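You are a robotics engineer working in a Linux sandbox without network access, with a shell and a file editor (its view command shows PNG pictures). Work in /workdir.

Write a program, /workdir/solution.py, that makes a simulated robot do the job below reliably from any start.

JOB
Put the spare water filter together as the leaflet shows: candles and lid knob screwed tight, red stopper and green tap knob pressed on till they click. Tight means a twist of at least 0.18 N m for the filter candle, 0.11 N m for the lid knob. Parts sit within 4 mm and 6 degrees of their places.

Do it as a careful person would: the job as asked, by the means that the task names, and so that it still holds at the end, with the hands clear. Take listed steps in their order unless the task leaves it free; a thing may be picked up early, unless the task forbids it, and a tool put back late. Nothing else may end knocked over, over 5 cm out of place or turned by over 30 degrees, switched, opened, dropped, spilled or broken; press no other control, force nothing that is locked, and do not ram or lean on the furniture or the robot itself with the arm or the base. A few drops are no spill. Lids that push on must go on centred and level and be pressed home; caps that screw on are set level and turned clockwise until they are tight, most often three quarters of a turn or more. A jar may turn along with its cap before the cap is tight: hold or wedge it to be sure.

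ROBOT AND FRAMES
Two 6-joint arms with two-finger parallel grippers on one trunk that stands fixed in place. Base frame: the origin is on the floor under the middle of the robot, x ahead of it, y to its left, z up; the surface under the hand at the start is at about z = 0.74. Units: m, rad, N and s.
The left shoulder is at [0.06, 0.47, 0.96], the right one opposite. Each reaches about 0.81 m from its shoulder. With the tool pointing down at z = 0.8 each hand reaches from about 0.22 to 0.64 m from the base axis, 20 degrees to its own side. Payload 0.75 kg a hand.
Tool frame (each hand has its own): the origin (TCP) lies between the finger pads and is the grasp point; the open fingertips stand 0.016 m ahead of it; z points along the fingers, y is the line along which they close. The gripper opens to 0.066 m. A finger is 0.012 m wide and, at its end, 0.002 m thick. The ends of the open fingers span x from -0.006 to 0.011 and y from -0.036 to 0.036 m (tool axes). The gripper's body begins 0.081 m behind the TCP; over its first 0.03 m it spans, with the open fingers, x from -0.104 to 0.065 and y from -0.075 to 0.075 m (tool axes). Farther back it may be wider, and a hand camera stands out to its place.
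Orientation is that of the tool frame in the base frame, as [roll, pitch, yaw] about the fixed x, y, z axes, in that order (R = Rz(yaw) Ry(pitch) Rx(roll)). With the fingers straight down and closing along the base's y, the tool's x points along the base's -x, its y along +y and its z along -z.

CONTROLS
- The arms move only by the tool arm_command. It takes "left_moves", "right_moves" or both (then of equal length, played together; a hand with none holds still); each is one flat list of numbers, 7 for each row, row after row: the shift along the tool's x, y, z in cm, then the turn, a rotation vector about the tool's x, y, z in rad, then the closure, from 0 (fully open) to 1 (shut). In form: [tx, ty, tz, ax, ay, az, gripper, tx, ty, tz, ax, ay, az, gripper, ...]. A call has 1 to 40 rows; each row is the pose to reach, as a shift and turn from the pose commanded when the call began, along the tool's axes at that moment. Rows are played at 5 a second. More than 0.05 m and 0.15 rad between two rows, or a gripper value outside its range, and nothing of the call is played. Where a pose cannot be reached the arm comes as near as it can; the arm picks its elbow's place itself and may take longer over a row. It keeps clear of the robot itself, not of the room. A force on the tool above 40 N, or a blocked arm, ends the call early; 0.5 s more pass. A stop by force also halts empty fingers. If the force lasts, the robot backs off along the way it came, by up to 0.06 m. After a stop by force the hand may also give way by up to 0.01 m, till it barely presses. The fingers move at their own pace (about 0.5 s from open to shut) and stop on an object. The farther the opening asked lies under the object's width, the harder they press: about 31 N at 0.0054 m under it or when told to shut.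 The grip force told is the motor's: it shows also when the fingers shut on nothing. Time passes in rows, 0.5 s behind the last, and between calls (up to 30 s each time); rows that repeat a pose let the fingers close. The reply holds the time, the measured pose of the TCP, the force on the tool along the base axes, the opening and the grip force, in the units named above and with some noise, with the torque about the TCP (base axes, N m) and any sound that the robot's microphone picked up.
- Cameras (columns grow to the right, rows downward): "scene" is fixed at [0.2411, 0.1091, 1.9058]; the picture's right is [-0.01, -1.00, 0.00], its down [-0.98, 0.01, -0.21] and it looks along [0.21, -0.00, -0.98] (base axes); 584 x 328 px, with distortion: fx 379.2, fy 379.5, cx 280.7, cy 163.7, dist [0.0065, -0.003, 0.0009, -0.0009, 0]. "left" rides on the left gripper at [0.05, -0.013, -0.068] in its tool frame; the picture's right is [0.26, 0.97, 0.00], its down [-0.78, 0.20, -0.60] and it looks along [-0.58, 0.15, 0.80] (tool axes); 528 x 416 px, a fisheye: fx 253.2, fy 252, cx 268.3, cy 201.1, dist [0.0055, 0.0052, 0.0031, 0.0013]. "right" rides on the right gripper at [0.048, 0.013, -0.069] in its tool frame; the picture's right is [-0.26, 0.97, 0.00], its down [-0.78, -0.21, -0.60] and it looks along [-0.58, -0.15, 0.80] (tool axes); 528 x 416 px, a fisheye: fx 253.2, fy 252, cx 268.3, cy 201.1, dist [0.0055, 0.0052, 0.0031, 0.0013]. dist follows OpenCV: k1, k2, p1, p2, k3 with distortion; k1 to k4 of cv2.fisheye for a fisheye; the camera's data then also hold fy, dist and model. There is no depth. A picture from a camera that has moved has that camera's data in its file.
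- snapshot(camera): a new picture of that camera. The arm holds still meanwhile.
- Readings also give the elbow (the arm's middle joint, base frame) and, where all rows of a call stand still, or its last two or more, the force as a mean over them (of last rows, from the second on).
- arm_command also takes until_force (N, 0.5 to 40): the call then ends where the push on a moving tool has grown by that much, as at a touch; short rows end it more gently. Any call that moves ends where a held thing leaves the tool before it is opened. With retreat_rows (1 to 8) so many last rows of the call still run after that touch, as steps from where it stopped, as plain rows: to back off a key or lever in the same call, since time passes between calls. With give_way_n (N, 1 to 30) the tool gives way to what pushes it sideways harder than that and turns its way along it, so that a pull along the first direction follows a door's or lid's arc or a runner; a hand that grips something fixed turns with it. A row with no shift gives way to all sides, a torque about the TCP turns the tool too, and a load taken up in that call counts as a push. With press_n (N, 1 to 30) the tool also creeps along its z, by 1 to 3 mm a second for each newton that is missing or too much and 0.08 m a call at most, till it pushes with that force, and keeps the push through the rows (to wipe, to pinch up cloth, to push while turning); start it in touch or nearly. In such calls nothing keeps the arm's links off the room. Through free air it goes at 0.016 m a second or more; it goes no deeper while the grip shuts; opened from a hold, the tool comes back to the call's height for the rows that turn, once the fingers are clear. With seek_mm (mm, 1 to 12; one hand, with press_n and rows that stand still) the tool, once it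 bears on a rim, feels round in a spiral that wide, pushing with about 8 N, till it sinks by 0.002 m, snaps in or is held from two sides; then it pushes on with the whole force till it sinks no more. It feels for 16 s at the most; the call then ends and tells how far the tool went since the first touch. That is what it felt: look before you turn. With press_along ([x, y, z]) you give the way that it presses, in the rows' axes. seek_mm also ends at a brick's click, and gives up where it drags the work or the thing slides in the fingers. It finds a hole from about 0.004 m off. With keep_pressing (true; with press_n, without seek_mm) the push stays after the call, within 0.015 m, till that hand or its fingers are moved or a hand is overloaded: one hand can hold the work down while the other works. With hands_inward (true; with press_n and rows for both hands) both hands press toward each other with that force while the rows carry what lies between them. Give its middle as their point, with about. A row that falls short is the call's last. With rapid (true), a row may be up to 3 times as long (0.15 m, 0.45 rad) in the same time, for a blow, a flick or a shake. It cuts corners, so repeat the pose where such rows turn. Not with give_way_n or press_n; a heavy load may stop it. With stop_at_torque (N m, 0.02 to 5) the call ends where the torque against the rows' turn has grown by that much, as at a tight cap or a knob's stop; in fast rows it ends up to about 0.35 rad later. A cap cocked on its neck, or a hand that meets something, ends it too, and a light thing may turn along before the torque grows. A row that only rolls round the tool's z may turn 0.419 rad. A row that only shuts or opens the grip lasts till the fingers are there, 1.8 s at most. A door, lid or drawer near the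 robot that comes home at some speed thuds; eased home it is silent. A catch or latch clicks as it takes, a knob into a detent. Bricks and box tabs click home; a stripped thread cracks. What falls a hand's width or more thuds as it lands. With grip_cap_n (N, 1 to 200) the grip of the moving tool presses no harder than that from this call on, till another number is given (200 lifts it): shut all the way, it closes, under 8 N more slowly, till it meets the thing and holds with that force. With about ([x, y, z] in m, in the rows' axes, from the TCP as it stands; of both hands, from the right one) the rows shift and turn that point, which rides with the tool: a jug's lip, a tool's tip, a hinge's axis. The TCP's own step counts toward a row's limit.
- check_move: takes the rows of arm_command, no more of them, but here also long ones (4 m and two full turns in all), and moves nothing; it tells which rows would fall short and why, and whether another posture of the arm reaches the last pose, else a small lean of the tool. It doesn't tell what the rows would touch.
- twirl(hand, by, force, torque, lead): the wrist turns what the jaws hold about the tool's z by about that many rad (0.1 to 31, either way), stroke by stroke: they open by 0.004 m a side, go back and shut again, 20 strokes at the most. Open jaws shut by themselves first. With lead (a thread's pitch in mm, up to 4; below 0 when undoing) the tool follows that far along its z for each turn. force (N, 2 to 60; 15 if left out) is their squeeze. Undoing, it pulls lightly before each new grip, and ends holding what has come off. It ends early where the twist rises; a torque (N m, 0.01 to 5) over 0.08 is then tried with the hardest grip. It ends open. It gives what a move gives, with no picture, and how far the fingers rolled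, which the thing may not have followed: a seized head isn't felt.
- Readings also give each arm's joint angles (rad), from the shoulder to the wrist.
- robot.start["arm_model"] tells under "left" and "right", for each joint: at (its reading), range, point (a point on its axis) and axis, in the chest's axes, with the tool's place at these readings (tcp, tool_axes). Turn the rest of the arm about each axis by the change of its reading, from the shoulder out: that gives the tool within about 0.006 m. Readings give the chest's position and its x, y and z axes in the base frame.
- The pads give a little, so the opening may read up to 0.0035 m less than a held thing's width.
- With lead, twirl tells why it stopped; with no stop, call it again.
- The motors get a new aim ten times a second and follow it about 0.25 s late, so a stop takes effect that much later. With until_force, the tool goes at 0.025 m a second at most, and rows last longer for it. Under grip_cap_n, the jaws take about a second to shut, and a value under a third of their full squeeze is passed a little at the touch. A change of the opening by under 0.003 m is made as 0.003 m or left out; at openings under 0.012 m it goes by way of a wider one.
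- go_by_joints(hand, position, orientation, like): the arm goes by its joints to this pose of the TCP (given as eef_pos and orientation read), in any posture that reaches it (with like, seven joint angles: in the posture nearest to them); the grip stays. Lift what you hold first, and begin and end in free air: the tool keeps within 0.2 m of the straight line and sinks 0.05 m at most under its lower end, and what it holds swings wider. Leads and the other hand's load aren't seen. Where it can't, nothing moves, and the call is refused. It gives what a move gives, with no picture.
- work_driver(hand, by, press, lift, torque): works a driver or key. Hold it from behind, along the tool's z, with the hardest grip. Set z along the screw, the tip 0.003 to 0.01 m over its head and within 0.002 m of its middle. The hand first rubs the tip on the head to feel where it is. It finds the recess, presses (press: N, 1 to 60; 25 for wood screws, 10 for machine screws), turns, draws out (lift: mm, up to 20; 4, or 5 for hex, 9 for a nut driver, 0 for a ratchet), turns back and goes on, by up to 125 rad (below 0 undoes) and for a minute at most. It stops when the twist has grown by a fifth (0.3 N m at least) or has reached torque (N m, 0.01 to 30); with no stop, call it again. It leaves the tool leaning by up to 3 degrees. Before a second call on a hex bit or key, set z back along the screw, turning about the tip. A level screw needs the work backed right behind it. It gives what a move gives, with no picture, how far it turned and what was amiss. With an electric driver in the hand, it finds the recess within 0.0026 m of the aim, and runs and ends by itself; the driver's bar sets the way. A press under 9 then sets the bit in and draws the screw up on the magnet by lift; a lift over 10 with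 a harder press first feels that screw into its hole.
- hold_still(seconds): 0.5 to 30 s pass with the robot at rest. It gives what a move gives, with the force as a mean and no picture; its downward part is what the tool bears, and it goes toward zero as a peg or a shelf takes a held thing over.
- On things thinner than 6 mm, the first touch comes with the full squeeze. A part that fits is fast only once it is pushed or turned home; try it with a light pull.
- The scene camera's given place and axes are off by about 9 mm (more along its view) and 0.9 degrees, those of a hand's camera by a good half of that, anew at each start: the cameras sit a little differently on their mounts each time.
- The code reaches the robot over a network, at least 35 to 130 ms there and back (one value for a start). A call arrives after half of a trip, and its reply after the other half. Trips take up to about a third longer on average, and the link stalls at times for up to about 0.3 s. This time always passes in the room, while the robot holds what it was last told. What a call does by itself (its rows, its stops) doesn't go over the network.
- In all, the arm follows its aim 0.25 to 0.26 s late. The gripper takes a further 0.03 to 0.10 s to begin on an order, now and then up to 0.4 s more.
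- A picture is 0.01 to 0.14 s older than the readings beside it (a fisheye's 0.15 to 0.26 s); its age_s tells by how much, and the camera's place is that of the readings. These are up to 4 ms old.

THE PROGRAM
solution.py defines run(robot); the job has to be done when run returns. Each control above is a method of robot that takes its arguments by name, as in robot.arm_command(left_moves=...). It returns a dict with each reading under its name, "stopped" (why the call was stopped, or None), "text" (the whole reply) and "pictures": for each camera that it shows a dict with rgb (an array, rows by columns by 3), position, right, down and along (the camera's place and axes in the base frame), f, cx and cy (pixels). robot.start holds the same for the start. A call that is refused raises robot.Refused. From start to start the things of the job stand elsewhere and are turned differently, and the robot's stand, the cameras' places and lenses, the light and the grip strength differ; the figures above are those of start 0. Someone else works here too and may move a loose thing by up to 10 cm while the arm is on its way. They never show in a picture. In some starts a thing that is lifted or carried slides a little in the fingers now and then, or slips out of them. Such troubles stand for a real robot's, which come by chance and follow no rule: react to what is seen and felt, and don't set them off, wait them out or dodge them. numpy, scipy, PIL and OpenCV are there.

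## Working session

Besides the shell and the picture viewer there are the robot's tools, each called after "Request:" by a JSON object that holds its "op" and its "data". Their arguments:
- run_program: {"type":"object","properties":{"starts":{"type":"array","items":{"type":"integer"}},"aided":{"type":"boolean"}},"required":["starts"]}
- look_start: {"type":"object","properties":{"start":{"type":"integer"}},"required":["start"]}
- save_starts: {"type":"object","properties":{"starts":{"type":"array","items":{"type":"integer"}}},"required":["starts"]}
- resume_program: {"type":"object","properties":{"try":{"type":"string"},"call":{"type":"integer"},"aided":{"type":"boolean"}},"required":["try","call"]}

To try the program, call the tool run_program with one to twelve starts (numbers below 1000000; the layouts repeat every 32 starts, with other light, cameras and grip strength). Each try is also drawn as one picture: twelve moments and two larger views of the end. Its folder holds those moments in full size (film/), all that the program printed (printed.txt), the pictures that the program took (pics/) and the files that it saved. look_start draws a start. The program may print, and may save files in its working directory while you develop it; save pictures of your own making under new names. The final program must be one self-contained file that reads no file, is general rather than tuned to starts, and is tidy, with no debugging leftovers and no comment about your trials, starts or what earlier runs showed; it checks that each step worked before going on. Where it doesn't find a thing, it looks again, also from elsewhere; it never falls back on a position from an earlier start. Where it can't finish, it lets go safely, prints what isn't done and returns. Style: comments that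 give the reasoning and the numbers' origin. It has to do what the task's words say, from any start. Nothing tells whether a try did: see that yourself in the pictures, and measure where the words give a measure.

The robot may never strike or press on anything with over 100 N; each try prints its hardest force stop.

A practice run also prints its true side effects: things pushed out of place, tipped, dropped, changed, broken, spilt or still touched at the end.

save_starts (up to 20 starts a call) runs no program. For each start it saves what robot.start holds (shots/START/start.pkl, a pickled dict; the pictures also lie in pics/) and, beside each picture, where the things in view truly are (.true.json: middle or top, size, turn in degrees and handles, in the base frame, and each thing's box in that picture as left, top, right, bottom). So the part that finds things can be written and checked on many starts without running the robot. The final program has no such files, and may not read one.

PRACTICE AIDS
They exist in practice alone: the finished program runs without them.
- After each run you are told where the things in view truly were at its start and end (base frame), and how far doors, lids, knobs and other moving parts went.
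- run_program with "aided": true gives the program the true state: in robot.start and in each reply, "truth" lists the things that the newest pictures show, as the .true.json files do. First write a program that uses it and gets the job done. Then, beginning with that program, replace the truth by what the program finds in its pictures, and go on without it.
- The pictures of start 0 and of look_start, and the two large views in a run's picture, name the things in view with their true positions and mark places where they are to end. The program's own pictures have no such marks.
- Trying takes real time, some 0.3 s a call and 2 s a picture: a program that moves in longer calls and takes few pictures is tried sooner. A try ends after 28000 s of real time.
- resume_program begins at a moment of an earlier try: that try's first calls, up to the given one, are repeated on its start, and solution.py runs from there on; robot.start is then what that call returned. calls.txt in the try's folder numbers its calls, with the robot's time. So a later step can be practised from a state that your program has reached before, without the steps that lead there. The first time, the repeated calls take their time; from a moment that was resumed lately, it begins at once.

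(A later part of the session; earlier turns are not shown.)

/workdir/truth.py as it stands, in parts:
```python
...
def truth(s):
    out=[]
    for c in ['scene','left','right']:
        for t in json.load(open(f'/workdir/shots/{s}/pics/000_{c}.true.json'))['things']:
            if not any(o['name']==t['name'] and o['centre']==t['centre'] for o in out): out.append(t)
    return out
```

```bash
cd /workdir && cat src/d_vision.py
```

```text
# ----------------------------------------------------------------------------
# Seeing. A thing is found by its colour, then its model's outline is fitted to the edges in the pictures.
# ----------------------------------------------------------------------------

def over(value, level, width):
    return np.clip(0.5 + 0.5 * (value - level) / width, 0, 1)


def every(*tests):
    return np.minimum.reduce(tests)


# Colours in u = log(red/green), v = log(blue/green) and l = mean log brightness, which shading leaves much alone.
# Each camera's cast is taken out by bringing the table's wood to WOOD.
WOOD = np.array([0.17, -0.31, 4.62])
COLOURS = {
    "sky": lambda u, v, l: every(over(v, 0.0, 0.06), over(-u, 0.08, 0.05), over(-v, -0.45, 0.08), over(l, 3.9, 0.2)),
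    "blue": lambda u, v, l: every(over(v, 0.25, 0.2), over(v - u, 0.6, 0.2)),
    "wood": lambda u, v, l: every(over(u - v, 0.36, 0.06), over(-u, -0.32, 0.05), over(l, 3.6, 0.2)),
    "cream": lambda u, v, l: every(over(v - u, -0.34, 0.07), over(u - v, 0.06, 0.07), over(l, 3.7, 0.2)),
    "white": lambda u, v, l: every(over(v - u, -0.25, 0.1), over(l, 4.1, 0.2), over(u, -0.12, 0.05)),
    "candle": lambda u, v, l: np.maximum(COLOURS["white"](u, v, l), COLOURS["blue"](u, v, l)),
    "black": lambda u, v, l: every(over(-l, -4.15, 0.2), over(v, -0.26, 0.08), over(-v, -0.3, 0.08), over(-u, -0.4, 0.1)),
    "hole": lambda u, v, l: every(over(-l, -4.2, 0.3), over(-v, -0.1, 0.1)),
    "finger": lambda u, v, l: every(over(-l, -4.6, 0.2), over(v, -0.16, 0.08), over(u, -0.2, 0.06), over(-v, -0.25, 0.08)),
    "red": lambda u, v, l: over(u + v / 2, 0.38, 0.15),
    "brass": lambda u, v, l: over(-v, 0.3, 0.15),
    "green": lambda u, v, l: every(over(-u, 0.15, 0.2), over(-v, 0.2, 0.1)),
}


def sample(image, pixels):
    flat = np.ascontiguousarray(pixels.reshape(-1, pixels.shape[-2], 2), np.float32)
    values = cv2.remap(image, flat, None, cv2.INTER_LINEAR, borderMode=cv2.BORDER_REPLICATE)
    return values.reshape(pixels.shape[:-1] + image.shape[2:])


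class View:
    """A hand camera's picture, with the posture in which it was taken."""

    def __init__(self, arm, picture):
        self.arm, self.lens, self.opening = arm, picture, arm.width
        u, _, vt = np.linalg.svd(np.stack([picture["right"], picture["down"], picture["along"]], 1))
        self.q = arm.ideal_ik(pose(picture["position"], u @ vt) @ inv(GIVEN_MOUNT[arm.side]))
        self.rgb = cv2.GaussianBlur(picture["rgb"].astype(np.float32), (0, 0), 0.7)
        log = np.log(self.rgb + 6)
        u, v, l = log[..., 0] - log[..., 1], log[..., 2] - log[..., 1], log.mean(2)
        wood = (u - v > 0.35) & (l > 3.8) & (u > 0.05) & (u < 0.35)
        if wood.sum() > 15000:
            arm.cast = np.array([np.median(channel[wood]) for channel in (u, v, l)]) - WOOD
        self.uvl = [channel - np.float32(cast) for channel, cast in zip((u, v, l), arm.cast)]
        self.likeness = {}
        self.nudge = np.eye(4)
        self.mask_fingers()

    @property
    def camera(self):
        return self.nudge @ self.arm.fk(self.q) @ self.arm.mount

    def seen_from(self, thing):
        """A thing's pose in the camera's frame."""
        return inv(self.arm.mount if thing.arm is self.arm else self.camera) @ thing.T

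    def like(self, colour):
        if colour not in self.likeness:
            self.likeness[colour] = COLOURS[colour](*self.uvl).astype(np.float32)
        return self.likeness[colour]

    def project(self, points):
        """Camera frame to pixels, by OpenCV's fisheye model."""
        lens, k = self.lens, self.lens["dist"]
        r = np.hypot(points[..., 0], points[..., 1]) + 1e-12
        t = np.minimum(np.arctan2(r, points[..., 2]), 1.5)
        s = t * t
        scale = t * (1 + s * (k[0] + s * (k[1] + s * (k[2] + s * k[3])))) / r
        return np.stack([lens["f"] * scale * points[..., 0] + lens["cx"],
                         lens["fy"] * scale * points[..., 1] + lens["cy"]], -1)

    def mask_fingers(self):
        """`fingers` is 1 on the fingers; `usable` is 1 inside the lens's circle and clear of them."""
        mask = np.zeros(self.rgb.shape[:2], np.uint8)
        corners = finger_corners(self.opening, 2)
        rings = np.stack([corners, (corners + np.roll(corners, -1, 2)) / 2], 3).reshape(2, -1, 8, 3)
        for finger in np.round(16 * self.project(apply(inv(self.arm.mount), rings))).astype(np.int32):
            for a, b in zip(finger, finger[1:]):
                for k in range(8):
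                    cv2.fillConvexPoly(mask, cv2.convexHull(np.array([a[k], a[k - 1], b[k], b[k - 1]])), 1, 8, 4)
        rows, columns = np.indices(mask.shape)
        self.lit = (np.hypot(columns - self.lens["cx"], rows - self.lens["cy"]) < 268).astype(np.float32)
        self.lit[:4] = self.lit[-4:] = self.lit[:, :4] = self.lit[:, -4:] = 0
        self.fingers = mask.astype(np.float32)
        self.usable = self.lit * (1 - cv2.dilate(mask, np.ones((7, 7), np.uint8)))

    def outline(self, thing, others):
        """The visible stretches of a thing's marks: (colour, points, outward directions) in the camera's frame."""
        T = self.seen_from(thing)
        middle = apply(T, thing.kind.middle)
        size = np.arcsin(min(1, thing.kind.reach / norm(middle)))
        if angle_between(middle, UP) > 1.05 + size:
            return []
        covers = [(inv(T), thing.kind)]
        for other in others:
            if other is not thing and other.arm in (None, self.arm):
                U = self.seen_from(other)
                there = apply(U, other.kind.middle)
                if (norm(there) - other.kind.reach < norm(middle) + thing.kind.reach
                        and angle_between(there, middle) < size + np.arcsin(min(1, other.kind.reach / norm(there)))):
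                    covers.append((inv(U), other.kind))
        stretches = []
        for mark in thing.marks:
            points, outward = mark.outline(inv(T)[:3, 3], max(1.5 * MM, 0.018 * norm(middle)))
            points, outward = apply(T, points), outward @ T[:3, :3].T
            clear = points + 0.8 * MM * (outward - unit(points))
            seen = np.ones(len(points), bool)
            for back, kind in covers:
                for solid in kind.solids:
                    seen[seen] = ~solid.hides(apply(back, clear[seen]), back[:3, 3])
            if seen.sum() > 2:
                stretches.append((mark.colour, points[seen], outward[seen]))
        return stretches

    def finger_outline(self):
        """The same for the fingers' own edges, which show where the camera sits on the hand."""
        corners = apply(inv(self.arm.mount), finger_corners(self.opening, 4)[:, :21])
        points = ((corners[:, 1:] + corners[:, :-1]) / 2).reshape(-1, 3)
        normal = unit(np.cross(np.diff(corners, axis=1).reshape(-1, 3), points))
        ahead, behind = (sample(self.fingers, self.project(points + s * normal * norm(points)[:, None]))
                         for s in (0.01, -0.01))
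        rim = abs(ahead - behind) > 0.9
        return [("finger", points[rim], (normal * np.sign(behind - ahead)[:, None])[rim])]

    def edges(self, colour, points, outward, reach):
        """Search across the outline, `reach` pixels either way, for where the colour ends.

        Returns how far out (pixels) the edge lies, how a point's shift changes that, and which points are in sight and
        which of those have an edge."""
        pixels = self.project(points)
        slopes = np.stack([(self.project(points + 1e-6 * e) - pixels) / 1e-6 for e in np.eye(3)], 2)
        along = np.einsum("nij,nj->ni", slopes, np.cross(unit(points), outward))
        normal = unit(along[:, ::-1] * [1, -1])
        normal *= np.sign(np.einsum("ni,nij,nj->n", normal, slopes, outward))[:, None]
        steps = np.arange(-reach - 4, reach + 4.01, 0.5)
        line = pixels[:, None] + steps[:, None] * normal[:, None]
        total = np.cumsum(np.c_[np.zeros(len(line)), sample(self.like(colour), line)], 1)
        j = np.arange(8, len(steps) - 8)
        drop = (total[:, j] - total[:, j - 6] - total[:, j + 7] + total[:, j + 1]) / 6
        best = np.argmax(drop * (1 - 0.3 * (steps[j] / reach) ** 2), 1)
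        rows = np.arange(len(line))
        # The colour test says which edge it is; the steepest change of the raw colour says where exactly.
        profile = sample(self.rgb, line[rows[:, None], j[best][:, None] + np.arange(-8, 9)])
        shade = np.einsum("nkc,nc->nk", profile, profile[:, 2:5].mean(1) - profile[:, 12:15].mean(1))
        slope = np.maximum(shade[:, 2:-4] - shade[:, 4:-2], 0)
        slope = np.maximum(slope - 0.5 * slope.max(1, keepdims=True), 0)
        offset = steps[j[best]] + 0.5 * (slope @ np.arange(-5, 6)) / (slope.sum(1) + 1e-6)
        usable = self.lit if colour == "finger" else self.usable
        in_sight = sample(usable, pixels) > 0.99
        found = in_sight & (drop[rows, best] > 0.4) & (sample(usable, pixels + offset[:, None] * normal) > 0.99)
        return offset, np.einsum("ni,nij->nj", normal, slopes), in_sight, found

    def equations(self, stretches, reach):
        """Weighted normal equations for a small motion (in the camera's frame) that takes an outline to its edges."""
        H, g, counts = np.zeros((6, 6)), np.zeros(6), np.zeros(2)
        for colour, points, outward in stretches:
            offset, slope, in_sight, found = self.edges(colour, points, outward, reach)
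            J = np.c_[slope, np.cross(points, slope)]
            # Neighbouring edge points err alike (facets, shading), so each counts as good to 1.2 pixels only.
            scale = max(0.8, reach / 4)
            weight = found / (1 + (offset / scale) ** 2) / (1.5 * scale) ** 2
            H += J.T @ (J * weight[:, None])
            g += J.T @ (weight * offset)
            counts += in_sight.sum(), (found & (abs(offset) < 2)).sum()
        return H, g, counts


def carry(T):
    """The 6x6 matrix that takes a small motion from the frame T into the frame in which T is given."""
    R, p = T[:3, :3], T[:3, 3]
    return np.block([[R, np.cross(p, R.T).T], [np.zeros((3, 3)), R]])


# How far things may lie from where they are expected (standard deviations of shift and turn).
ON_TABLE = np.array([0.03, 0.03, 0.3 * MM, 0.002, 0.002, 0.5])
# How far an arm's joint offsets, base and camera mount lie from the ideal (the task's figures for readings and
# cameras), and how far a single posture lies from what these explain.
ARM_SPREAD = np.r_[0.015, 0.015, 0.015, 0.05, 0.05, 0.05, millimetres(9, 3, 3), [0.005] * 3, millimetres(3, 3, 5.5),
                   [0.006] * 3]
POSTURE_SPREAD = np.r_[[0.3 * MM] * 3, [0.0012] * 3]


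def adjust(views, spreads, world, reaches, arms=()):
    """Least squares for the poses of the things in `spreads`, and for the calibration of `arms`, over all views.

    `spreads` maps each thing to its freedom: along and about the axes of the base frame (of the tool, if it is held),
    at its middle. Returns for each thing how many outline points are in sight and how many of them lie on an edge."""
    things = list(spreads)
    prior = np.concatenate([spreads[t] for t in things] + [POSTURE_SPREAD] * len(views) + [ARM_SPREAD] * len(arms))
    slot = {item: slice(6 * k, 6 * k + 6) for k, item in enumerate(things + list(views))}
    slot.update({arm: slice(6 * len(slot) + 18 * k, 6 * len(slot) + 18 * k + 18) for k, arm in enumerate(arms)})
    x = np.zeros(len(prior))
    for arm in arms:
        x[slot[arm]] = np.r_[arm.offsets, untwist(shift(*-arm.shoulder) @ arm.base @ shift(*arm.shoulder)),
                             untwist(inv(GIVEN_MOUNT[arm.side]) @ arm.mount)]
    first = {thing: (thing.T, shift(*thing.middle)) for thing in things}
    for view in views:
        view.nudge = np.eye(4)
    for reach in reaches:
        H, g = np.diag(prior ** -2.0), -x / prior**2
        counts = {thing: np.zeros(2) for thing in things}
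        for view in views:
            arm, camera = view.arm, view.camera
            # How the parameters move what the camera sees: by its mount (all), and by the arm (what isn't in the hand).
            by_mount, by_arm = np.zeros((2, 6, len(x)))
            by_arm[:, slot[view]] = -carry(inv(camera) @ shift(*camera[:3, 3]))
            if arm in arms:
                joints = zip(arm.chain(view.q + arm.offsets), (5, 4, 4, 5, 4, 5), (arm.sign, 1, 1, arm.sign, 1, arm.sign))
                turns = np.array([sign * carry(inv(camera) @ arm.base @ T)[:, axis] for T, axis, sign in joints]).T
                by_arm[:, slot[arm]][:, :12] = -np.c_[turns, carry(inv(camera) @ shift(*arm.shoulder))]
                by_mount[:, slot[arm]][:, 12:] = -np.eye(6)
                h, b, _ = view.equations(view.finger_outline(), reach)
                share = 2 / len(views)  # the fingers look the same in every view
                H += share * by_mount.T @ h @ by_mount
                g += share * by_mount.T @ b
            for thing in things:
                h, b, count = view.equations(view.outline(thing, world), reach)
                if count[0]:
                    A = by_mount + (by_arm if thing.arm is None else 0)
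                    A[:, slot[thing]] = carry(inv(camera if thing.arm is None else arm.mount) @ shift(*thing.middle))
                    H += A.T @ h @ A
                    g += A.T @ b
                    counts[thing] += count
        x += np.linalg.solve(H, g)
        for thing, (T, centre) in first.items():
            thing.T = centre @ twist(x[slot[thing]]) @ inv(centre) @ T
        for arm in arms:
            values = x[slot[arm]]
            arm.offsets = values[:6].copy()
            arm.base = shift(*arm.shoulder) @ twist(values[6:12]) @ shift(*-arm.shoulder)
            arm.mount = GIVEN_MOUNT[arm.side] @ twist(values[12:])
        for view in views:
            centre = shift(*(view.arm.fk(view.q) @ view.arm.mount)[:3, 3])
            view.nudge = centre @ twist(x[slot[view]]) @ inv(centre)
            if arms:
                view.mask_fingers()
    return counts


def match(views, thing, world, span=0.0, step=MM):
    """Shift a thing over the table to where its colour best fills its outline and ends there. Returns that score, which
    is about 0.7 for a thing in plain sight and 0 for none."""
    line = np.arange(-round(span / step), round(span / step) + 1) * step
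    shifts = np.stack(np.meshgrid(line, line, [0]), -1).reshape(-1, 3)
    total, weight = np.zeros((2, len(shifts)))
    for view in views:
        moves = shifts @ view.camera[:3, :3]
        for colour, points, outward in view.outline(thing, world):
            # Samples on both sides of the outline, out to a step or to 3 pixels.
            depth = np.array([-1, -0.5, 0.5, 1])[:, None, None] * max(step, 0.012 * norm(points[0]))
            pixels = view.project(points + depth * outward + moves[:, None, None])
            like, usable = sample(view.like(colour), pixels), sample(view.usable, pixels).min(1)
            inside, outside = like[:, :2].mean(1), like[:, 2:].mean(1)
            total += (usable * (inside - np.minimum(outside, inside + 0.3))).sum(1)
            weight += usable.sum(1)
    scores = total / (weight + 10 + 0.1 * weight.max())
    thing.T = shift(*shifts[scores.argmax()]) @ thing.T
    return scores.max()


def find_turn(views, thing, world):
    """Turn a round thing till its keys lie on their colour. Returns the score there."""
    start, thing.marks = thing.T, thing.kind.keys
    turns, scores = start @ spin("z", np.arange(0, 360, 6) * DEG), []
    for thing.T in turns:
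        scores.append(match(views, thing, world, step=2.5 * MM))
    thing.T, thing.marks = turns[np.argmax(scores)], thing.kind.marks + thing.kind.keys
    return max(scores)


# The ground within the arms' reach, at the table's height, in cells of 4 mm.
CELL = 4 * MM
CELLS = np.stack(np.meshgrid(np.arange(0.1, 0.95, CELL), np.arange(-0.8, 0.8, CELL), [TABLE], indexing="ij"), -1)[:, :, 0]


def colour_map(views, colour, height):
    """For each cell, how much of the colour the views show at that height over it; near views count more."""
    total, weight = np.zeros((2,) + CELLS.shape[:2], np.float32)
    for view in views:
        points = apply(inv(view.camera), CELLS + height * UP)
        pixels = view.project(points)
        w = sample(view.usable, pixels) * (0.25 / norm(points)) ** 2
        total += w * sample(view.like(colour), pixels)
        weight += w
    return total / (weight + 0.1)


def table_top(views):
    """For each cell, how far it lies inside the table's edge: that of the hull of the largest stretch of wood."""
    wood = cv2.morphologyEx((colour_map(views, "wood", 0) > 0.5).astype(np.uint8), cv2.MORPH_OPEN, np.ones((3, 3)))
    outlines = cv2.findContours(wood, cv2.RETR_EXTERNAL, cv2.CHAIN_APPROX_SIMPLE)[0]
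    if not outlines:
        raise Trouble("the table is not to be seen")
    top = cv2.fillConvexPoly(0 * wood, cv2.convexHull(max(outlines, key=cv2.contourArea)), 1)
    return CELL * cv2.distanceTransform(np.pad(top, 1), cv2.DIST_L2, 5)[1:-1, 1:-1]


def blobs(views, colour, height, radius, allowed):
    """A map that is high where a patch of the colour, about that wide, stands out from its surroundings."""
    values, size = colour_map(views, colour, height), radius / CELL
    return allowed * (cv2.GaussianBlur(values, (0, 0), size / 2) - 0.7 * cv2.GaussianBlur(values, (0, 0), 2 * size))


def peaks(values, apart, count):
    """The cells with the highest values, at least `apart` from each other."""
    values, found = values.copy(), []
    while len(found) < count and values.max() > 0.03:
        found.append(CELLS[np.unravel_index(values.argmax(), values.shape)])
        values[norm(CELLS - found[-1]) < apart] = 0
    return found


def nearest(views, place, count=8):
    """The views that have a place in sight from closest by."""
    def distance(view):
        point = apply(inv(view.camera), place)
        return norm(point) * (3 - 2 * sample(view.usable, view.project(point[None]))[0])
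    return sorted(views, key=distance)[:count]


def search(views, kind, world, allowed, count=5, fit=True):
    """The likeliest places on the allowed cells for a thing of this kind, as (score, thing), the best first."""
    found = []
    for rest in kind.rests:
        middle = apply(rest, kind.middle * UP)
        height, radius = (kind.height, 6 * MM) if kind is HOLDER else (middle[2], min(kind.radius, 0.1))
        cells = (CELLS + max(height, 8 * MM) * UP).reshape(-1, 3)
        free = np.all([allowed.ravel()] + [other.distance(cells) > MM for other in world if other.arm is None], 0)
        values = blobs(views, kind.marks[0].colour, height, radius, free.reshape(allowed.shape))
        yaws = np.arange(0, 360, 30) * DEG if rest[2, 2] < 0.9 else [0]
        if kind is LEAFLET:
            yaws = np.arange(-130, -49, 10) * DEG
        if kind is HOLDER:
            values, turned = holes_in_line(values)
        for cell in peaks(values, 1.5 * radius, count):
            if kind is HOLDER:
                yaws = turned.flat[norm(CELLS - cell).argmin()] + np.array([0, np.pi])
            close = nearest(views, cell)
            tries = [Thing(kind, shift(*cell) @ spin("z", yaw) @ shift(*-middle[:2]) @ rest) for yaw in yaws]
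            scores = [match(close, thing, world, radius, radius / 5) for thing in tries]
            for k in np.argsort(scores)[::-1][:3]:
                if fit:
                    adjust(close, {tries[k]: ON_TABLE}, world, (12, 12, 6, 3) if kind.reach > 0.07 else (5, 4, 3))
                found.append((match(close, tries[k], world) if fit else scores[k], tries[k]))
    return sorted(found, key=lambda pair: -pair[0])


def holes_in_line(values):
    """From a map of dark spots: for each cell, how well it is the middle one of the holder's three, and along what."""
    values = np.maximum(values, 0)
    wide = cv2.dilate(values, np.ones((3, 3)))
    yaws = np.arange(0, 180, 3) * DEG
    steps = np.round(np.c_[np.cos(yaws), np.sin(yaws)] * HOLDER_HOLES[2][0, 3] / CELL).astype(int)
    fits = np.array([np.cbrt(values * np.roll(wide, step, (0, 1)) * np.roll(wide, -step, (0, 1))) for step in steps])
    return fits.max(0), yaws[fits.argmax(0)]


def first_sight(views, arms):
    """Calibrate the arms and find all things in the survey's views. Returns the things and the table's map."""
    world = []

    def add(kind, fit=True):
        found = search(views, kind, world, table > 10 * MM, fit=fit)
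        if found and found[0][0] > 0.12:
            world.append(found[0][1])
            if kind is CROCK:
                find_turn(nearest(views, world[-1].middle), world[-1], world)

    # The three big blue parts are plain to see even through uncalibrated arms, so they come first.
    table = table_top(views)
    for kind in (COLLAR, LID, CHAMBER):
        add(kind, fit=False)
    adjust(views, dict.fromkeys(world, ON_TABLE), world, (30, 30, 20, 20, 12, 8, 5, 3), arms)
    table = table_top(views)
    for kind in (CROCK, LEAFLET, CANDLE, CANDLE, CARTRIDGE, TAP_KNOB, STOPPER, SEAL, SEAL, LID_KNOB, HOLDER):
        add(kind)
    adjust(views, {thing: ON_TABLE for thing in world if thing.kind is not LEAFLET}, world, (4, 3, 2), arms)
    return world, table
```

```bash
cd /workdir && cat exp/dev.py exp/e7.py exp/t12.py lib.py truth.py; ls runs exp; cat shots/0/pics/000_scene.true.json 2>/dev/null | head -c 3000; ls shots/0 shots/0/pics
```

```text
# ---- development helpers
import pickle
np.set_printoptions(precision=4, suppress=True, linewidth=170)
CAL = {8: {'right': ([0.3, 0, 0.3, -1.5, 2.1, -0.1], [8.5, 0.8, 1.5, -2.2, -0.2, 1.5]), 'left': ([0.9, -0.1, 0.2, -3.2, -1.3, 1.9], [-1.9, -1.8, 0.6, 1.2, 3.7, -3.6])}}
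def set_cal(arm, s):
    o, b = CAL[s][arm.side]; arm.offsets = np.radians(o); arm.base = shift(*arm.shoulder) @ twist(np.array(b) * MM) @ shift(*-arm.shoulder)
def down(p, yaw=0., tilt=0.): return shift(*p) @ spin('z', yaw) @ spin('y', np.pi - tilt)
def tr(link, name): return [t for t in link.reply['truth'] if t['name'] == name]
def brief(link, name): return [(t['centre'], t['yaw'], t['tilt']) for t in tr(link, name)]
def extra(reply):
    return ' | '.join(l for l in reply['text'].split('\n') if not re.match(r'(left_|right_|chest|time|truth|right joints|left joints)', l))[:400]
NAMES = {'water filter leaflet': 'LEAFLET', 'filter crock': 'CROCK', 'upper chamber': 'CHAMBER', 'filter lid': 'LID', 'filter collar': 'COLLAR', 'mineral cartridge': 'CARTRIDGE', 'candle seal': 'SEAL', 'tap knob': 'TAP_KNOB', 'lid knob': 'LID_KNOB', 'blanking stopper': 'STOPPER', 'filter candle': 'CANDLE', 'candle holder': 'HOLDER'}
def truth_of(kind, truth): return [t for t in truth if t['name'] in NAMES and globals()[NAMES[t['name']]] is kind]
def miss(thing, truth, T=None):
    T = thing.T if T is None else T; m = apply(T, thing.kind.middle if thing.kind is not CROCK else [0, -0.026, 0.06]); ts = truth_of(thing.kind, truth)
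    if not ts: return f'{thing.name}: no truth'
    t = min(ts, key=lambda t: norm(m - t['centre'])); s = f"{thing.name} {' '.join('%.1f' % v for v in (m - t['centre']) / MM)}"
    if thing.kind in (CROCK, CHAMBER, HOLDER, LEAFLET): s += f" yaw {wrap(np.arctan2(T[1,0], T[0,0]) - t['yaw'] * DEG) / DEG:.1f}"
    if t['tilt'] or T[2, 2] < 0.9995: s += f" tilt {np.arccos(np.clip(T[2,2],-1,1)) / DEG:.0f}/{t['tilt']}"
    return s
def draw(view, world, S=2, reach=3):
    im = cv2.resize(view.lens['rgb'], None, fx=S, fy=S, interpolation=cv2.INTER_CUBIC)
    for st in [view.outline(t, world) for t in world if t.arm in (None, view.arm)] + [view.finger_outline()]:
        for colour, P, N in st:
            off, _, sight, found = view.edges(colour, P, N, reach)
            for p, s, f in zip(view.project(P), sight, found & (abs(off) < 2)):
                if s: cv2.circle(im, tuple(np.round((p * S + (S - 1) / 2) * 8).astype(int)), 7, (0, 255, 0) if f else (255, 0, 255), -1, cv2.LINE_AA, 3)
    return im[::-1, ::-1]
def sheet(ims, cols, out='/workdir/v/a.png', f=1):
    while len(ims) % cols: ims = ims + [ims[0] * 0]
    W = np.vstack([np.hstack(ims[i:i + cols]) for i in range(0, len(ims), cols)])
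    if f != 1: W = cv2.resize(W, None, fx=f, fy=f, interpolation=cv2.INTER_AREA)
    cv2.imwrite(out, W[..., ::-1])
def load_survey(run):
    start, log = pickle.load(open(f'/workdir/runs/{run}/log.pkl', 'rb'))
    class Rb: pass
    rb = Rb(); rb.start = start; link = Link(rb); arms = {h: Arm(link, h) for h in ('left', 'right')}
    return arms, [View(arms[h], p) for h, p, r in log], log[-1][2]['truth']
def load_old(run, arms=None):
    L = pickle.load(open(f'/workdir/runs/{run}/log.pkl', 'rb'))
    class Rb: pass
    rb = Rb(); rb.start = L[0][1]; link = Link(rb); arms = arms or {h: Arm(link, h) for h in ('left', 'right')}; views = []; r = rb.start
    for e in L:
        if e[0] != 'snap': r = e[-1]
        elif e[1] in arms and r[e[1] + '_grip_width'] > 0.064:
            v = View(arms[e[1]], e[2]['pictures'][e[1]])
            if v.q[4] < 1.95: views.append(v)
    return arms, views, r['truth']
def rectify(view, T, half, res=0.25, gamma=1., tick=10, lines=()):
    a = np.arange(-half[0], half[0], res) + res / 2; b = -(np.arange(-half[1], half[1], res) + res / 2)
    P = np.stack(np.meshgrid(a, b, [0]), -1)[:, :, 0] * MM
    im = (255 * (sample(view.lens['rgb'], view.project(apply(inv(view.camera) @ T, P))) / 255.) ** gamma).astype(np.uint8).copy()
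    px = lambda x, y: (int(round((x + half[0]) / res)), int(round((half[1] - y) / res)))
    for x in range(-int(half[0]) // tick * tick, int(half[0]) + 1, tick):
        for y in range(-int(half[1]) // tick * tick, int(half[1]) + 1, tick): cv2.circle(im, px(x, y), 3 if x == y == 0 else 1, (255, 255, 0), -1)
    for l in lines: cv2.polylines(im, [np.array([px(*p) for p in l])], False, (0, 255, 0), 1)
    return im
def from_truth(t):
    k = globals()[NAMES[t['name']]]; T = shift(t['centre'][0], t['centre'][1], t['foot_top_z'][0]) @ spin('z', t['yaw'] * DEG)
    return Thing(k, T @ shift(y=0.026) if k is CROCK else T)
SURVEY = [(0.24, -0.50, 0.99, -0.2, 0.0), (0.46, -0.56, 0.96, 1.5, 0.0), (0.50, -0.38, 0.98, -0.5, -0.1), (0.42, -0.30, 0.96, 0.9, 0.45),
          (0.30, -0.28, 1.08, 0.5, -0.25), (0.20, -0.22, 0.98, 0.0, 0.1), (0.27, -0.06, 0.98, 1.0, 0.0), (0.43, -0.10, 0.98, -1.2, -0.1), (0.44, -0.13, 0.97, 2.5, -0.2)]
def run(robot):
    link = Link(robot); arms = [Arm(link, 'left'), Arm(link, 'right')]; log = []
    park = np.array([-0.1, -0.55, 1.9, 0, 1.75, 0])
    for a in arms: a.follow([park])
    for a in arms:
        for x, y, z, yaw, tilt in SURVEY:
            q = a.ik(down([x, y * a.sign, z], yaw * a.sign, tilt)); assert np.isfinite(q).all()
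            a.follow([q]); a.play(np.array([a.aim])); r = link.reply
            log.append((a.side, robot.snapshot(camera=a.side)['pictures'][a.side], r))
        T = a.tool; s = ''
        for U in (shift(0.01, 0, -0.02) @ T, shift(0.01, 0, -0.035) @ T, shift(0.012, 0.002, -0.037) @ T):
            n = link.reply['time']; a.settle(U); m = untwist(inv(U) @ a.tool); s += f' | {norm(m[:3])/MM:.1f}/{norm(m[3:])/MM:.0f} {link.reply["time"]-n:.1f}s'
            n = link.reply['time']; a.trim(np.array([0, 0, 0.02]), apply(U, [0, 0, 0.02])); s += f' {norm((apply(a.tool, [0, 0, 0.02]) - apply(U, [0, 0, 0.02]))[:2])/MM:.1f} {link.reply["time"]-n:.1f}s'
        print(s)
        a.follow([a.ik(down([0.35, -0.3 * a.sign, 1.05])), park])
    pickle.dump((robot.start, log), open('log.pkl', 'wb'))
exec(open('lib.py').read()); import time,sys
_s=search; SC=[]
def search(*a,**k):
    f=_s(*a,**k); o=[x for x in f if norm(x[1].middle-f[0][1].middle)>0.02]; SC.append((f[0][0] if f else 0,o[0][0] if o else 0)); return f
for s in sys.argv[1:]:
    arms,views,truth=load_survey(f'010_start{s}'); t0=time.time(); SC.clear()
    world,table=first_sight(views,list(arms.values())); k=np.argwhere(table>0)
    print(s,round(time.time()-t0),'s table',CELLS[tuple(k.min(0))][:2],CELLS[tuple(k.max(0))][:2],' | '.join(f'{miss(t,truth)} ({a:.2f}/{b:.2f})' for t,(a,b) in zip(world,SC)))
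    pickle.dump(({h:(a.offsets,a.base,a.mount) for h,a in arms.items()},[(t.name,t.T) for t in world],table),open(f'exp/sight{s}.pkl','wb'))
sheet([draw(v,world,1) for v in views[:18:2]],3)
import glob
exec(''.join(open(f).read() for f in sorted(glob.glob('/workdir/src/*.py'))+['/workdir/exp/dev.py']))
import json,glob
def truth(s):
    out=[]
    for c in ['scene','left','right']:
        for t in json.load(open(f'/workdir/shots/{s}/pics/000_{c}.true.json'))['things']:
            if not any(o['name']==t['name'] and o['centre']==t['centre'] for o in out): out.append(t)
    return out
exp:
ba.pkl
col.py
dev.py
e1.py
e2.py
e3.py
e4.py
e5.py
e6.py
e7.py
finger.pkl
lib0.py
m8.pkl
sight0.pkl
sight10.pkl
sight13.pkl
sight17.pkl
sight24.pkl
sight3.pkl
sight7.pkl
sight8.pkl
t1.py
t10.py
t11.py
t12.py
t13.py
t14.py
t15.py
t2.py
t3.py
t4.py
t5.py
t6.py
t7.py
t8.py
t9.py
vis0.py

runs:
003_start3
004_start8
005_start8
006_start27
006_start4
006_start8
007_start8
008_start8
009_start8
010_start0
010_start10
010_start13
010_start17
010_start24
010_start29
010_start3
010_start6
010_start7
010_start8
{"time_s": 0.0, "things": [{"name": "filter crock", "centre": [0.597, 0.117, 0.8], "size": [0.156, 0.208, 0.12], "yaw": -90.0, "tilt": 0, "foot_top_z": [0.74, 0.86], "box": [253, 83, 307, 160]}, {"name": "mineral cartridge", "centre": [0.413, 0.462, 0.778], "size": [0.044, 0.044, 0.076], "yaw": 112.0, "tilt": 0, "foot_top_z": [0.74, 0.816], "box": [153, 177, 176, 196]}, {"name": "filter collar", "centre": [0.632, 0.316, 0.75], "size": [0.162, 0.162, 0.02], "yaw": -88.0, "tilt": 0, "foot_top_z": [0.74, 0.76], "box": [191, 93, 243, 141]}, {"name": "upper chamber", "centre": [0.69, -0.237, 0.787], "size": [0.152, 0.152, 0.095], "yaw": -61.0, "tilt": 0, "foot_top_z": [0.74, 0.835], "box": [368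, 65, 425, 122]}, {"name": "filter lid", "centre": [0.421, 0.325, 0.762], "size": [0.154, 0.154, 0.044], "yaw": -175.0, "tilt": 0, "foot_top_z": [0.74, 0.784], "box": [200, 161, 238, 211]}, {"name": "candle seal", "centre": [0.508, -0.194, 0.745], "size": [0.036, 0.036, 0.01], "yaw": 174.0, "tilt": 0, "foot_top_z": [0.74, 0.75], "box": [375, 149, 388, 161]}, {"name": "candle seal", "centre": [0.376, 0.101, 0.745], "size": [0.036, 0.036, 0.01], "yaw": 76.0, "tilt": 0, "foot_top_z": [0.74, 0.75], "box": [281, 193, 292, 206]}, {"name": "tap knob", "centre": [0.345, -0.156, 0.75], "size": [0.024, 0.024, 0.02], "yaw": 84.0, "tilt": 0, "foot_top_z": [0.74, 0.76], "box": [368, 206, 378, 212]}, {"name": "blanking stopper", "centre": [0.491, -0.162, 0.749], "size": [0.022, 0.022, 0.041], "yaw": 126.0, "tilt": 97, "foot_top_z": [0.733, 0.765], "box": [371, 160, 378, 167]}, {"name": "lid knob", "centre": [0.629, 0.495, 0.751], "size": [0.032, 0.032, 0.022], "yaw": -26.0, "tilt": 0, "foot_top_z": [0.74, 0.762], "box": [155, 114, 167, 126]}, {"name": "filter candle", "centre": [0.424, -0.395, 0.757], "size": [0.036, 0.036, 0.082], "yaw": -135.0, "tilt": 92, "foot_top_z": [0.732, 0.782], "box": [439, 170, 464, 192]}, {"name": "filter candle", "centre": [0.391, -0.034, 0.757], "size": [0.036, 0.036, 0.082], "yaw": 24.0, "tilt": 91, "foot_top_z": [0.735, 0.779], "box": [318, 185, 344, 202]}, {"name": "candle holder", "centre": [0.42, -0.235, 0.748], "size": [0.18, 0.056, 0.016], "yaw": -90.0, "tilt": 0, "foot_top_z": [0.74, 0.756], "box": [387, 174, 429, 193]}]}shots/0:
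pics
start.pkl

shots/0/pics:
000_left.json
000_left.png
000_left.true.json
000_right.json
000_right.png
000_right.true.json
000_scene.json
000_scene.png
000_scene.true.json
```

View /workdir/start0/pics/000_scene.png

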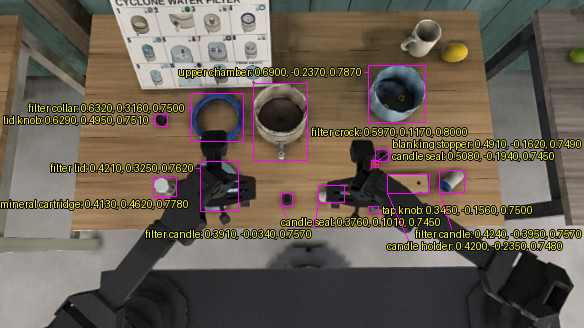

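```bash
cd /workdir && cat lay.py && ls v | head -50 && ls runs/006_start8/pics | head -60
```

```text
import numpy as np, cv2, pickle
from truth import truth
S=330
def px(p): return (int((0.62-p[1])*S),int((0.9-p[0])*S))
def draw(th,lab):
    im=np.full((int(0.74*S),int(1.3*S),3),235,np.uint8)
    for y in (0.47,-0.47): cv2.circle(im,px((0.06,y)),int(0.5*S),(200,200,200),1)
    col={'filter crock':(90,150,190),'upper chamber':(230,180,120),'filter lid':(230,200,160),'filter collar':(200,60,30),'mineral cartridge':(140,140,140),'candle seal':(0,0,0),'tap knob':(0,160,0),'lid knob':(90,0,90),'blanking stopper':(0,0,230),'filter candle':(255,120,120),'candle holder':(60,110,160)}
    for t in th:
        n=t['name']; c=np.array(t['centre'][:2]); y=np.radians(t['yaw']); ex=np.array([np.cos(y),np.sin(y)]); ey=np.array([-ex[1],ex[0]]); k=col.get(n,(0,200,200))
        if n=='filter crock': c=c+0.026*ey; cv2.line(im,px(c),px(c-0.125*ey),k,5)
        if n=='candle holder': cv2.fillPoly(im,[np.array([px(c+a*0.09*ex+b*0.028*ey) for a,b in((1,1),(1,-1),(-1,-1),(-1,1))])],k)
        else: cv2.circle(im,px(c),int((t['size'][0]/2 if n!='filter candle' else 0.03)*S),k,-1 if n!='filter collar' else 3)
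    cv2.putText(im,lab,(4,16),0,0.55,(0,0,0),1); cv2.rectangle(im,(0,0),im.shape[1::-1],(0,0,0),1)
    return im
if __name__=='__main__':
    ims=[draw(truth(s),str(s)) for s in range(32)]
    cv2.imwrite('v/a.png',np.vstack([np.hstack(ims[i:i+4]) for i in range(0,32,4)]))
    for s in (0,5,9,17,30):
        r=pickle.load(open(f'shots/{s}/start.pkl','rb')); print(r['chest position'],r['chest axes'])
    print(r.keys()); print(r['arm_model']['right'])
a.png
b.png
o1.txt
scenes0.png
scenes16.png
scenes24.png
scenes8.png
000_left.json
000_left.png
000_right.json
000_right.png
000_scene.json
000_scene.png
004_left.json
004_left.png
006_left.json
006_left.png
009_left.json
009_left.png
011_left.json
011_left.png
014_left.json
014_left.png
017_left.json
017_left.png
020_left.json
020_left.png
024_left.json
024_left.png
027_left.json
027_left.png
030_left.json
030_left.png
034_left.json
034_left.png
036_left.json
036_left.png
039_left.json
039_left.png
041_left.json
041_left.png
043_left.json
043_left.png
046_left.json
046_left.png
048_left.json
048_left.png
051_left.json
051_left.png
054_left.json
054_left.png
057_left.json
057_left.png
061_left.json
061_left.png
064_left.json
064_left.png
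067_left.json
067_left.png
071_left.json
071_left.png
073_left.json
073_left.png
076_left.json
076_left.png
078_left.json
078_left.png
```

```bash
cd /workdir && python3 - <<'E'
from truth import truth
for s in range(32):
    T=truth(s); d={}
    for t in T: d.setdefault(t['name'],[]).append(t)
    f=lambda n:' '.join('(%.2f,%.2f)'%tuple(t['centre'][:2]) for t in d.get(n,[]))
    print(s,'crock',f('filter crock'),int(d['filter crock'][0]['yaw']),'ch',f('upper chamber'),'hold',f('candle holder'),int(d['candle holder'][0]['yaw']) if 'candle holder' in d else '', 'tapk',f('tap knob'),'cand',f('filter candle'),'stop',f('blanking stopper'))
E
```

```text
0 crock (0.60,0.12) -90 ch (0.69,-0.24) hold (0.42,-0.23) -90 tapk (0.34,-0.16) cand (0.42,-0.40) (0.39,-0.03) stop (0.49,-0.16)
1 crock (0.47,-0.05) -89 ch (0.69,-0.23) hold (0.37,-0.39) -90 tapk (0.28,-0.48) cand (0.48,-0.54) (0.55,-0.41) stop (0.52,-0.26)
2 crock (0.54,-0.05) -92 ch (0.60,-0.25) hold (0.37,-0.39) -90 tapk (0.28,-0.32) cand (0.51,-0.47) (0.32,-0.01) stop (0.64,-0.41)
3 crock (0.43,-0.04) 86 ch (0.49,-0.25) hold (0.32,-0.39) -90 tapk (0.37,-0.18) cand (0.32,-0.21) (0.47,-0.40) stop (0.57,-0.34)
4 crock (0.52,0.02) -96 ch (0.49,-0.20) hold (0.32,-0.34) -90 tapk (0.34,-0.08) cand (0.29,-0.19) (0.48,-0.44) stop (0.57,-0.38)
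5 crock (0.50,-0.02) -91 ch (0.66,-0.24) hold (0.37,-0.39) -90 tapk (0.29,-0.04) cand (0.45,-0.23) (0.47,-0.58) stop (0.31,-0.27)
6 crock (0.50,0.02) -86 ch (0.46,-0.24) hold (0.32,-0.34) -90 tapk (0.41,-0.37) cand (0.35,-0.48) (0.50,-0.44) stop (0.50,-0.51)
7 crock (0.55,-0.06) -88 ch (0.70,-0.26) hold (0.42,-0.39) -90 tapk (0.38,-0.10) cand (0.37,-0.55) (0.52,-0.33) stop (0.52,-0.25)
8 crock (0.51,-0.12) -94 ch (0.53,-0.31) hold (0.32,-0.43) -90 tapk (0.36,-0.07) cand (0.41,-0.45) (0.35,-0.26) stop (0.26,-0.56)
9 crock (0.39,0.02) -88 ch (0.69,-0.21) hold (0.38,-0.32) -91 tapk (0.39,-0.48) cand (0.31,-0.16) (0.44,-0.40) stop (0.23,-0.39)
10 crock (0.47,-0.05) 83 ch (0.70,-0.26) hold (0.34,-0.41) -116 tapk (0.45,-0.44) cand (0.54,-0.32) (0.45,-0.26) stop (0.31,-0.37)
11 crock (0.46,-0.17) -84 ch (0.54,-0.35) hold (0.37,-0.48) -90 tapk (0.29,-0.55) cand (0.38,-0.30) (0.52,-0.55) stop (0.44,-0.45)
12 crock (0.50,-0.04) 0 ch (0.49,-0.24) hold (0.32,-0.39) -90 tapk (0.29,0.01) cand (0.43,-0.51) (0.34,-0.11) stop (0.57,-0.46)
13 crock (0.52,-0.04) -96 ch (0.63,-0.27) hold (0.37,-0.39) -90 tapk (0.30,-0.53) cand (0.44,-0.19) (0.45,-0.37) stop (0.47,-0.30)
14 crock (0.43,-0.06) -77 ch (0.70,-0.23) hold (0.37,-0.39) -90 tapk (0.28,-0.23) cand (0.42,-0.50) (0.54,-0.34) stop (0.34,-0.27)
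15 crock (0.48,0.05) -90 ch (0.60,-0.20) hold (0.37,-0.28) -90 tapk (0.62,-0.04) cand (0.32,-0.09) (0.33,0.12) stop (0.30,-0.39)
16 crock (0.41,-0.03) -88 ch (0.55,-0.21) hold (0.32,-0.34) -90 tapk (0.34,-0.19) cand (0.67,-0.37) (0.47,-0.40) stop (0.43,-0.30)
17 crock (0.55,0.05) -70 ch (0.52,-0.16) hold (0.37,-0.28) -90 tapk (0.70,-0.13) cand (0.44,-0.36) (0.54,-0.36) stop (0.50,-0.43)
18 crock (0.50,0.04) -90 ch (0.50,-0.19) hold (0.37,-0.28) -90 tapk (0.34,0.13) cand (0.32,-0.01) (0.69,-0.08) stop (0.65,-0.23)
19 crock (0.46,0.05) 104 ch (0.52,-0.15) hold (0.32,-0.28) -90 tapk (0.27,-0.01) cand (0.39,-0.32) (0.30,-0.45) stop (0.48,-0.31)
20 crock (0.55,0.04) -60 ch (0.50,-0.20) hold (0.37,-0.34) -90 tapk (0.29,0.01) cand (0.72,-0.18) (0.31,-0.17) stop (0.58,-0.37)
21 crock (0.50,0.01) -96 ch (0.56,-0.18) hold (0.32,-0.34) -90 tapk (0.60,-0.32) cand (0.41,-0.21) (0.31,-0.08) stop (0.54,-0.41)
22 crock (0.53,0.04) -107 ch (0.70,-0.18) hold (0.37,-0.28) -90 tapk (0.32,-0.15) cand (0.30,-0.30) (0.53,-0.27) stop (0.34,-0.40)
23 crock (0.54,-0.05) -92 ch (0.55,-0.23) hold (0.33,-0.26) -76 tapk (0.43,-0.51) cand (0.57,-0.36) (0.63,-0.50) stop (0.30,-0.37)
24 crock (0.44,0.06) -80 ch (0.61,-0.18) hold (0.37,-0.28) -90 tapk (0.46,-0.21) cand (0.49,-0.40) (0.67,-0.35) stop (0.42,-0.48)
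25 crock (0.51,0.02) 90 ch (0.49,-0.16) hold (0.32,-0.34) -90 tapk (0.36,-0.20) cand (0.63,-0.24) (0.28,0.02) stop (0.55,-0.32)
26 crock (0.52,-0.05) -107 ch (0.57,-0.25) hold (0.37,-0.39) -90 tapk (0.45,-0.24) cand (0.39,-0.54) (0.32,-0.22) stop (0.55,-0.46)
27 crock (0.49,-0.04) -87 ch (0.62,-0.25) hold (0.37,-0.39) -90 tapk (0.39,-0.17) cand (0.54,-0.47) (0.58,-0.37) stop (0.30,-0.29)
28 crock (0.46,-0.03) -91 ch (0.58,-0.26) hold (0.37,-0.39) -90 tapk (0.46,-0.47) cand (0.38,-0.17) (0.56,-0.42) stop (0.31,-0.29)
29 crock (0.48,-0.10) 179 ch (0.65,-0.35) hold (0.37,-0.43) -90 tapk (0.34,-0.23) cand (0.47,-0.61) (0.33,-0.14) stop (0.46,-0.46)
30 crock (0.44,-0.04) 89 ch (0.55,-0.24) hold (0.38,-0.37) -95 tapk (0.28,-0.16) cand (0.39,-0.24) (0.69,-0.49) stop (0.31,-0.43)
31 crock (0.51,0.05) 85 ch (0.64,-0.15) hold (0.32,-0.34) -90 tapk (0.47,-0.20) cand (0.58,-0.38) (0.44,-0.36) stop (0.40,-0.13)
```

```bash
cd /workdir && python3 lay.py > /dev/null; python3 -c "
import cv2
im=cv2.imread('v/a.png'); print(im.shape); cv2.imwrite('v/a.png',cv2.resize(im,None,fx=0.85,fy=0.85,interpolation=cv2.INTER_AREA))"
```

```text
(1952, 1716, 3)
```

View /workdir/v/a.png

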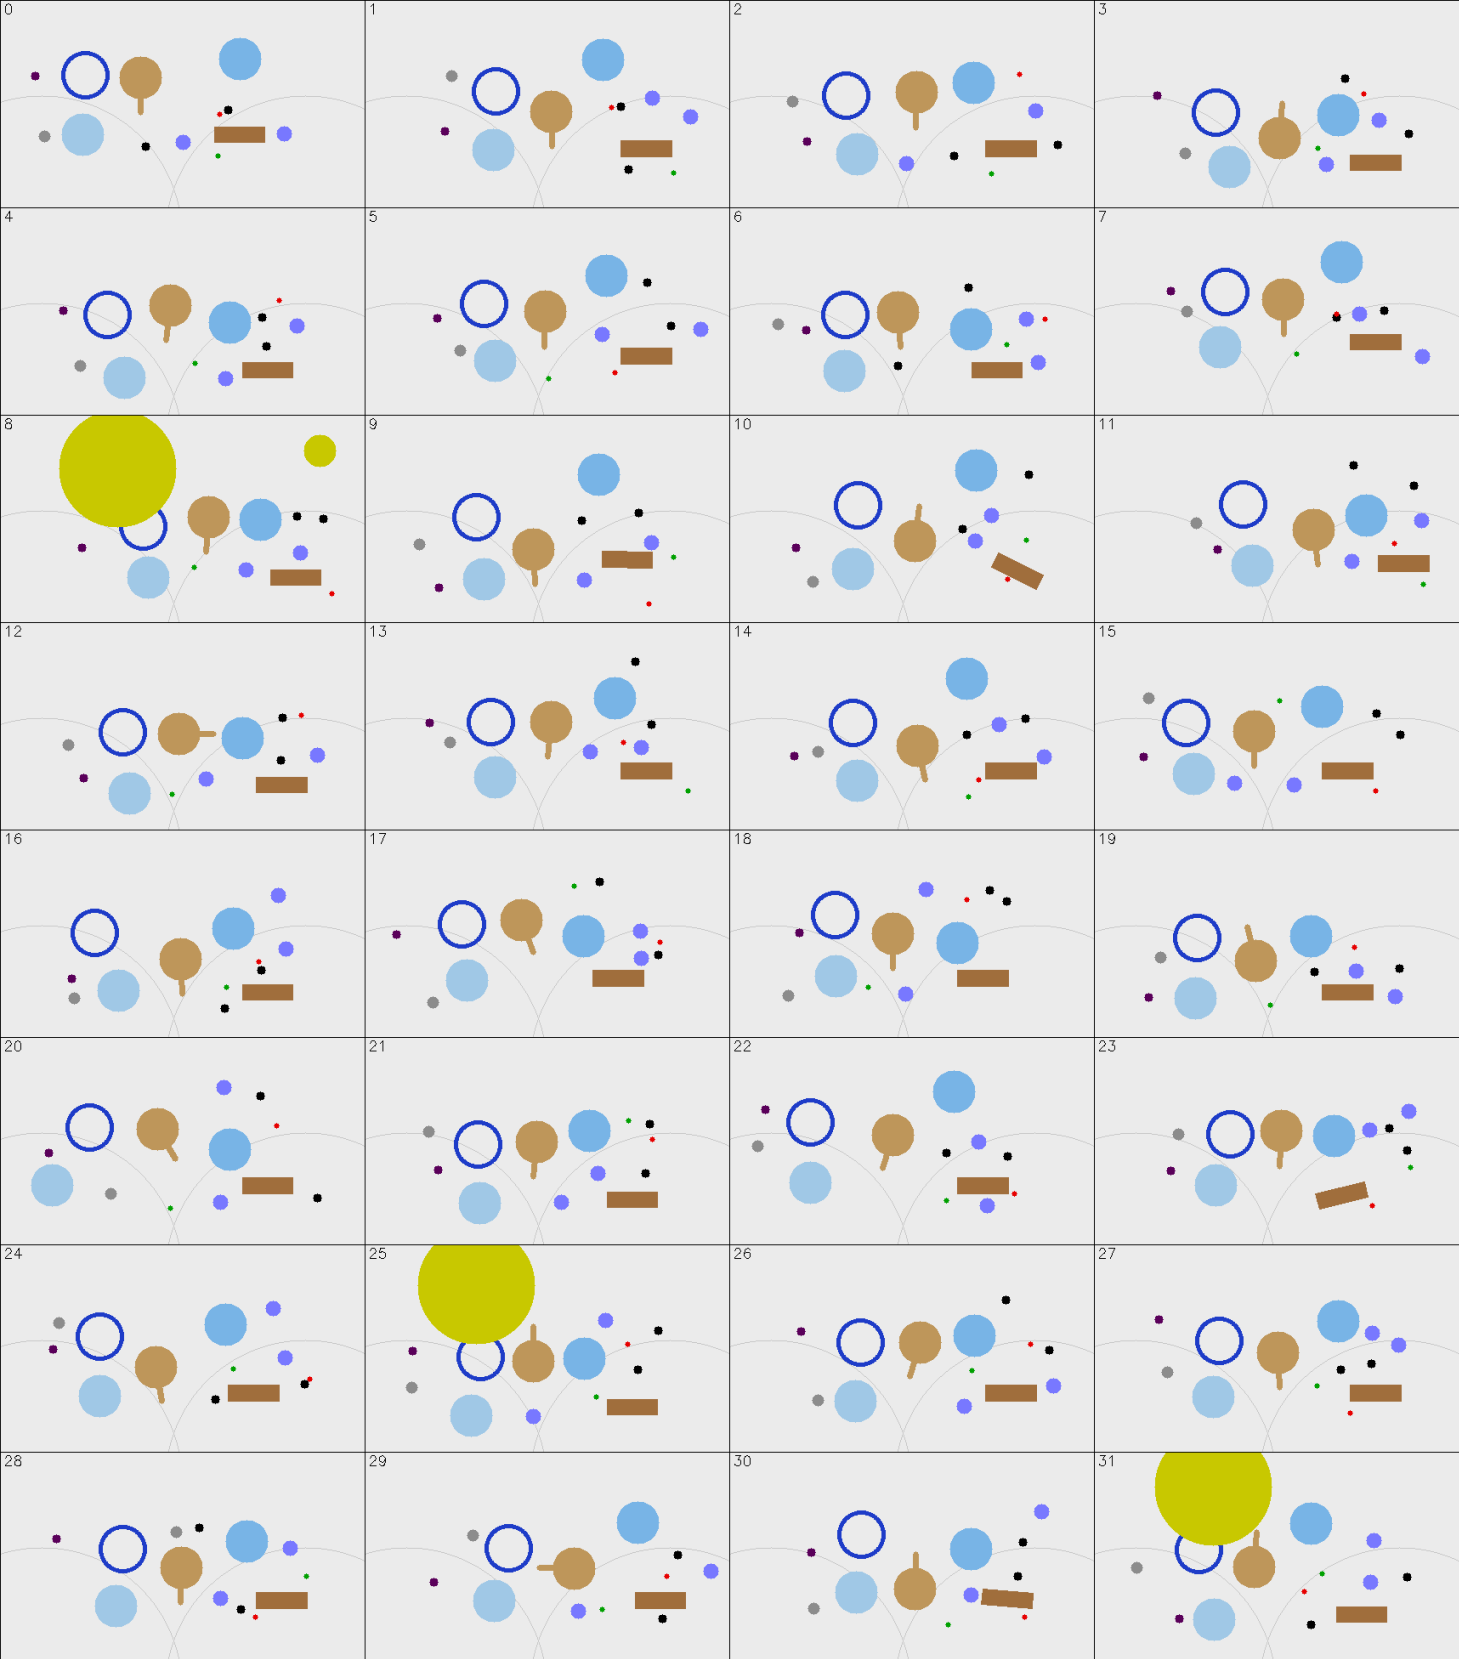

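```bash
cd /workdir && ls runs/008_start8 runs/008_start8/film && python3 -c "
import cv2,glob
f=sorted(glob.glob('runs/008_start8/film/*'))
for x in f: print(x,cv2.imread(x).shape if x.endswith(('png','jpg')) else '')"
```

```text
runs/008_start8:
calls.txt
film
film.png
log.pkl
pics
printed.txt
solution.py

runs/008_start8/film:
00_0s.png
01_16s.png
02_34s.png
03_51s.png
04_69s.png
05_86s.png
06_103s.png
07_121s.png
08_143s.png
09_169s.png
10_198s.png
11_228s.png
runs/008_start8/film/00_0s.png (400, 640, 3)
runs/008_start8/film/01_16s.png (400, 640, 3)
runs/008_start8/film/02_34s.png (400, 640, 3)
runs/008_start8/film/03_51s.png (400, 640, 3)
runs/008_start8/film/04_69s.png (400, 640, 3)
runs/008_start8/film/05_86s.png (400, 640, 3)
runs/008_start8/film/06_103s.png (400, 640, 3)
runs/008_start8/film/07_121s.png (400, 640, 3)
runs/008_start8/film/08_143s.png (400, 640, 3)
runs/008_start8/film/09_169s.png (400, 640, 3)
runs/008_start8/film/10_198s.png (400, 640, 3)
runs/008_start8/film/11_228s.png (400, 640, 3)
```

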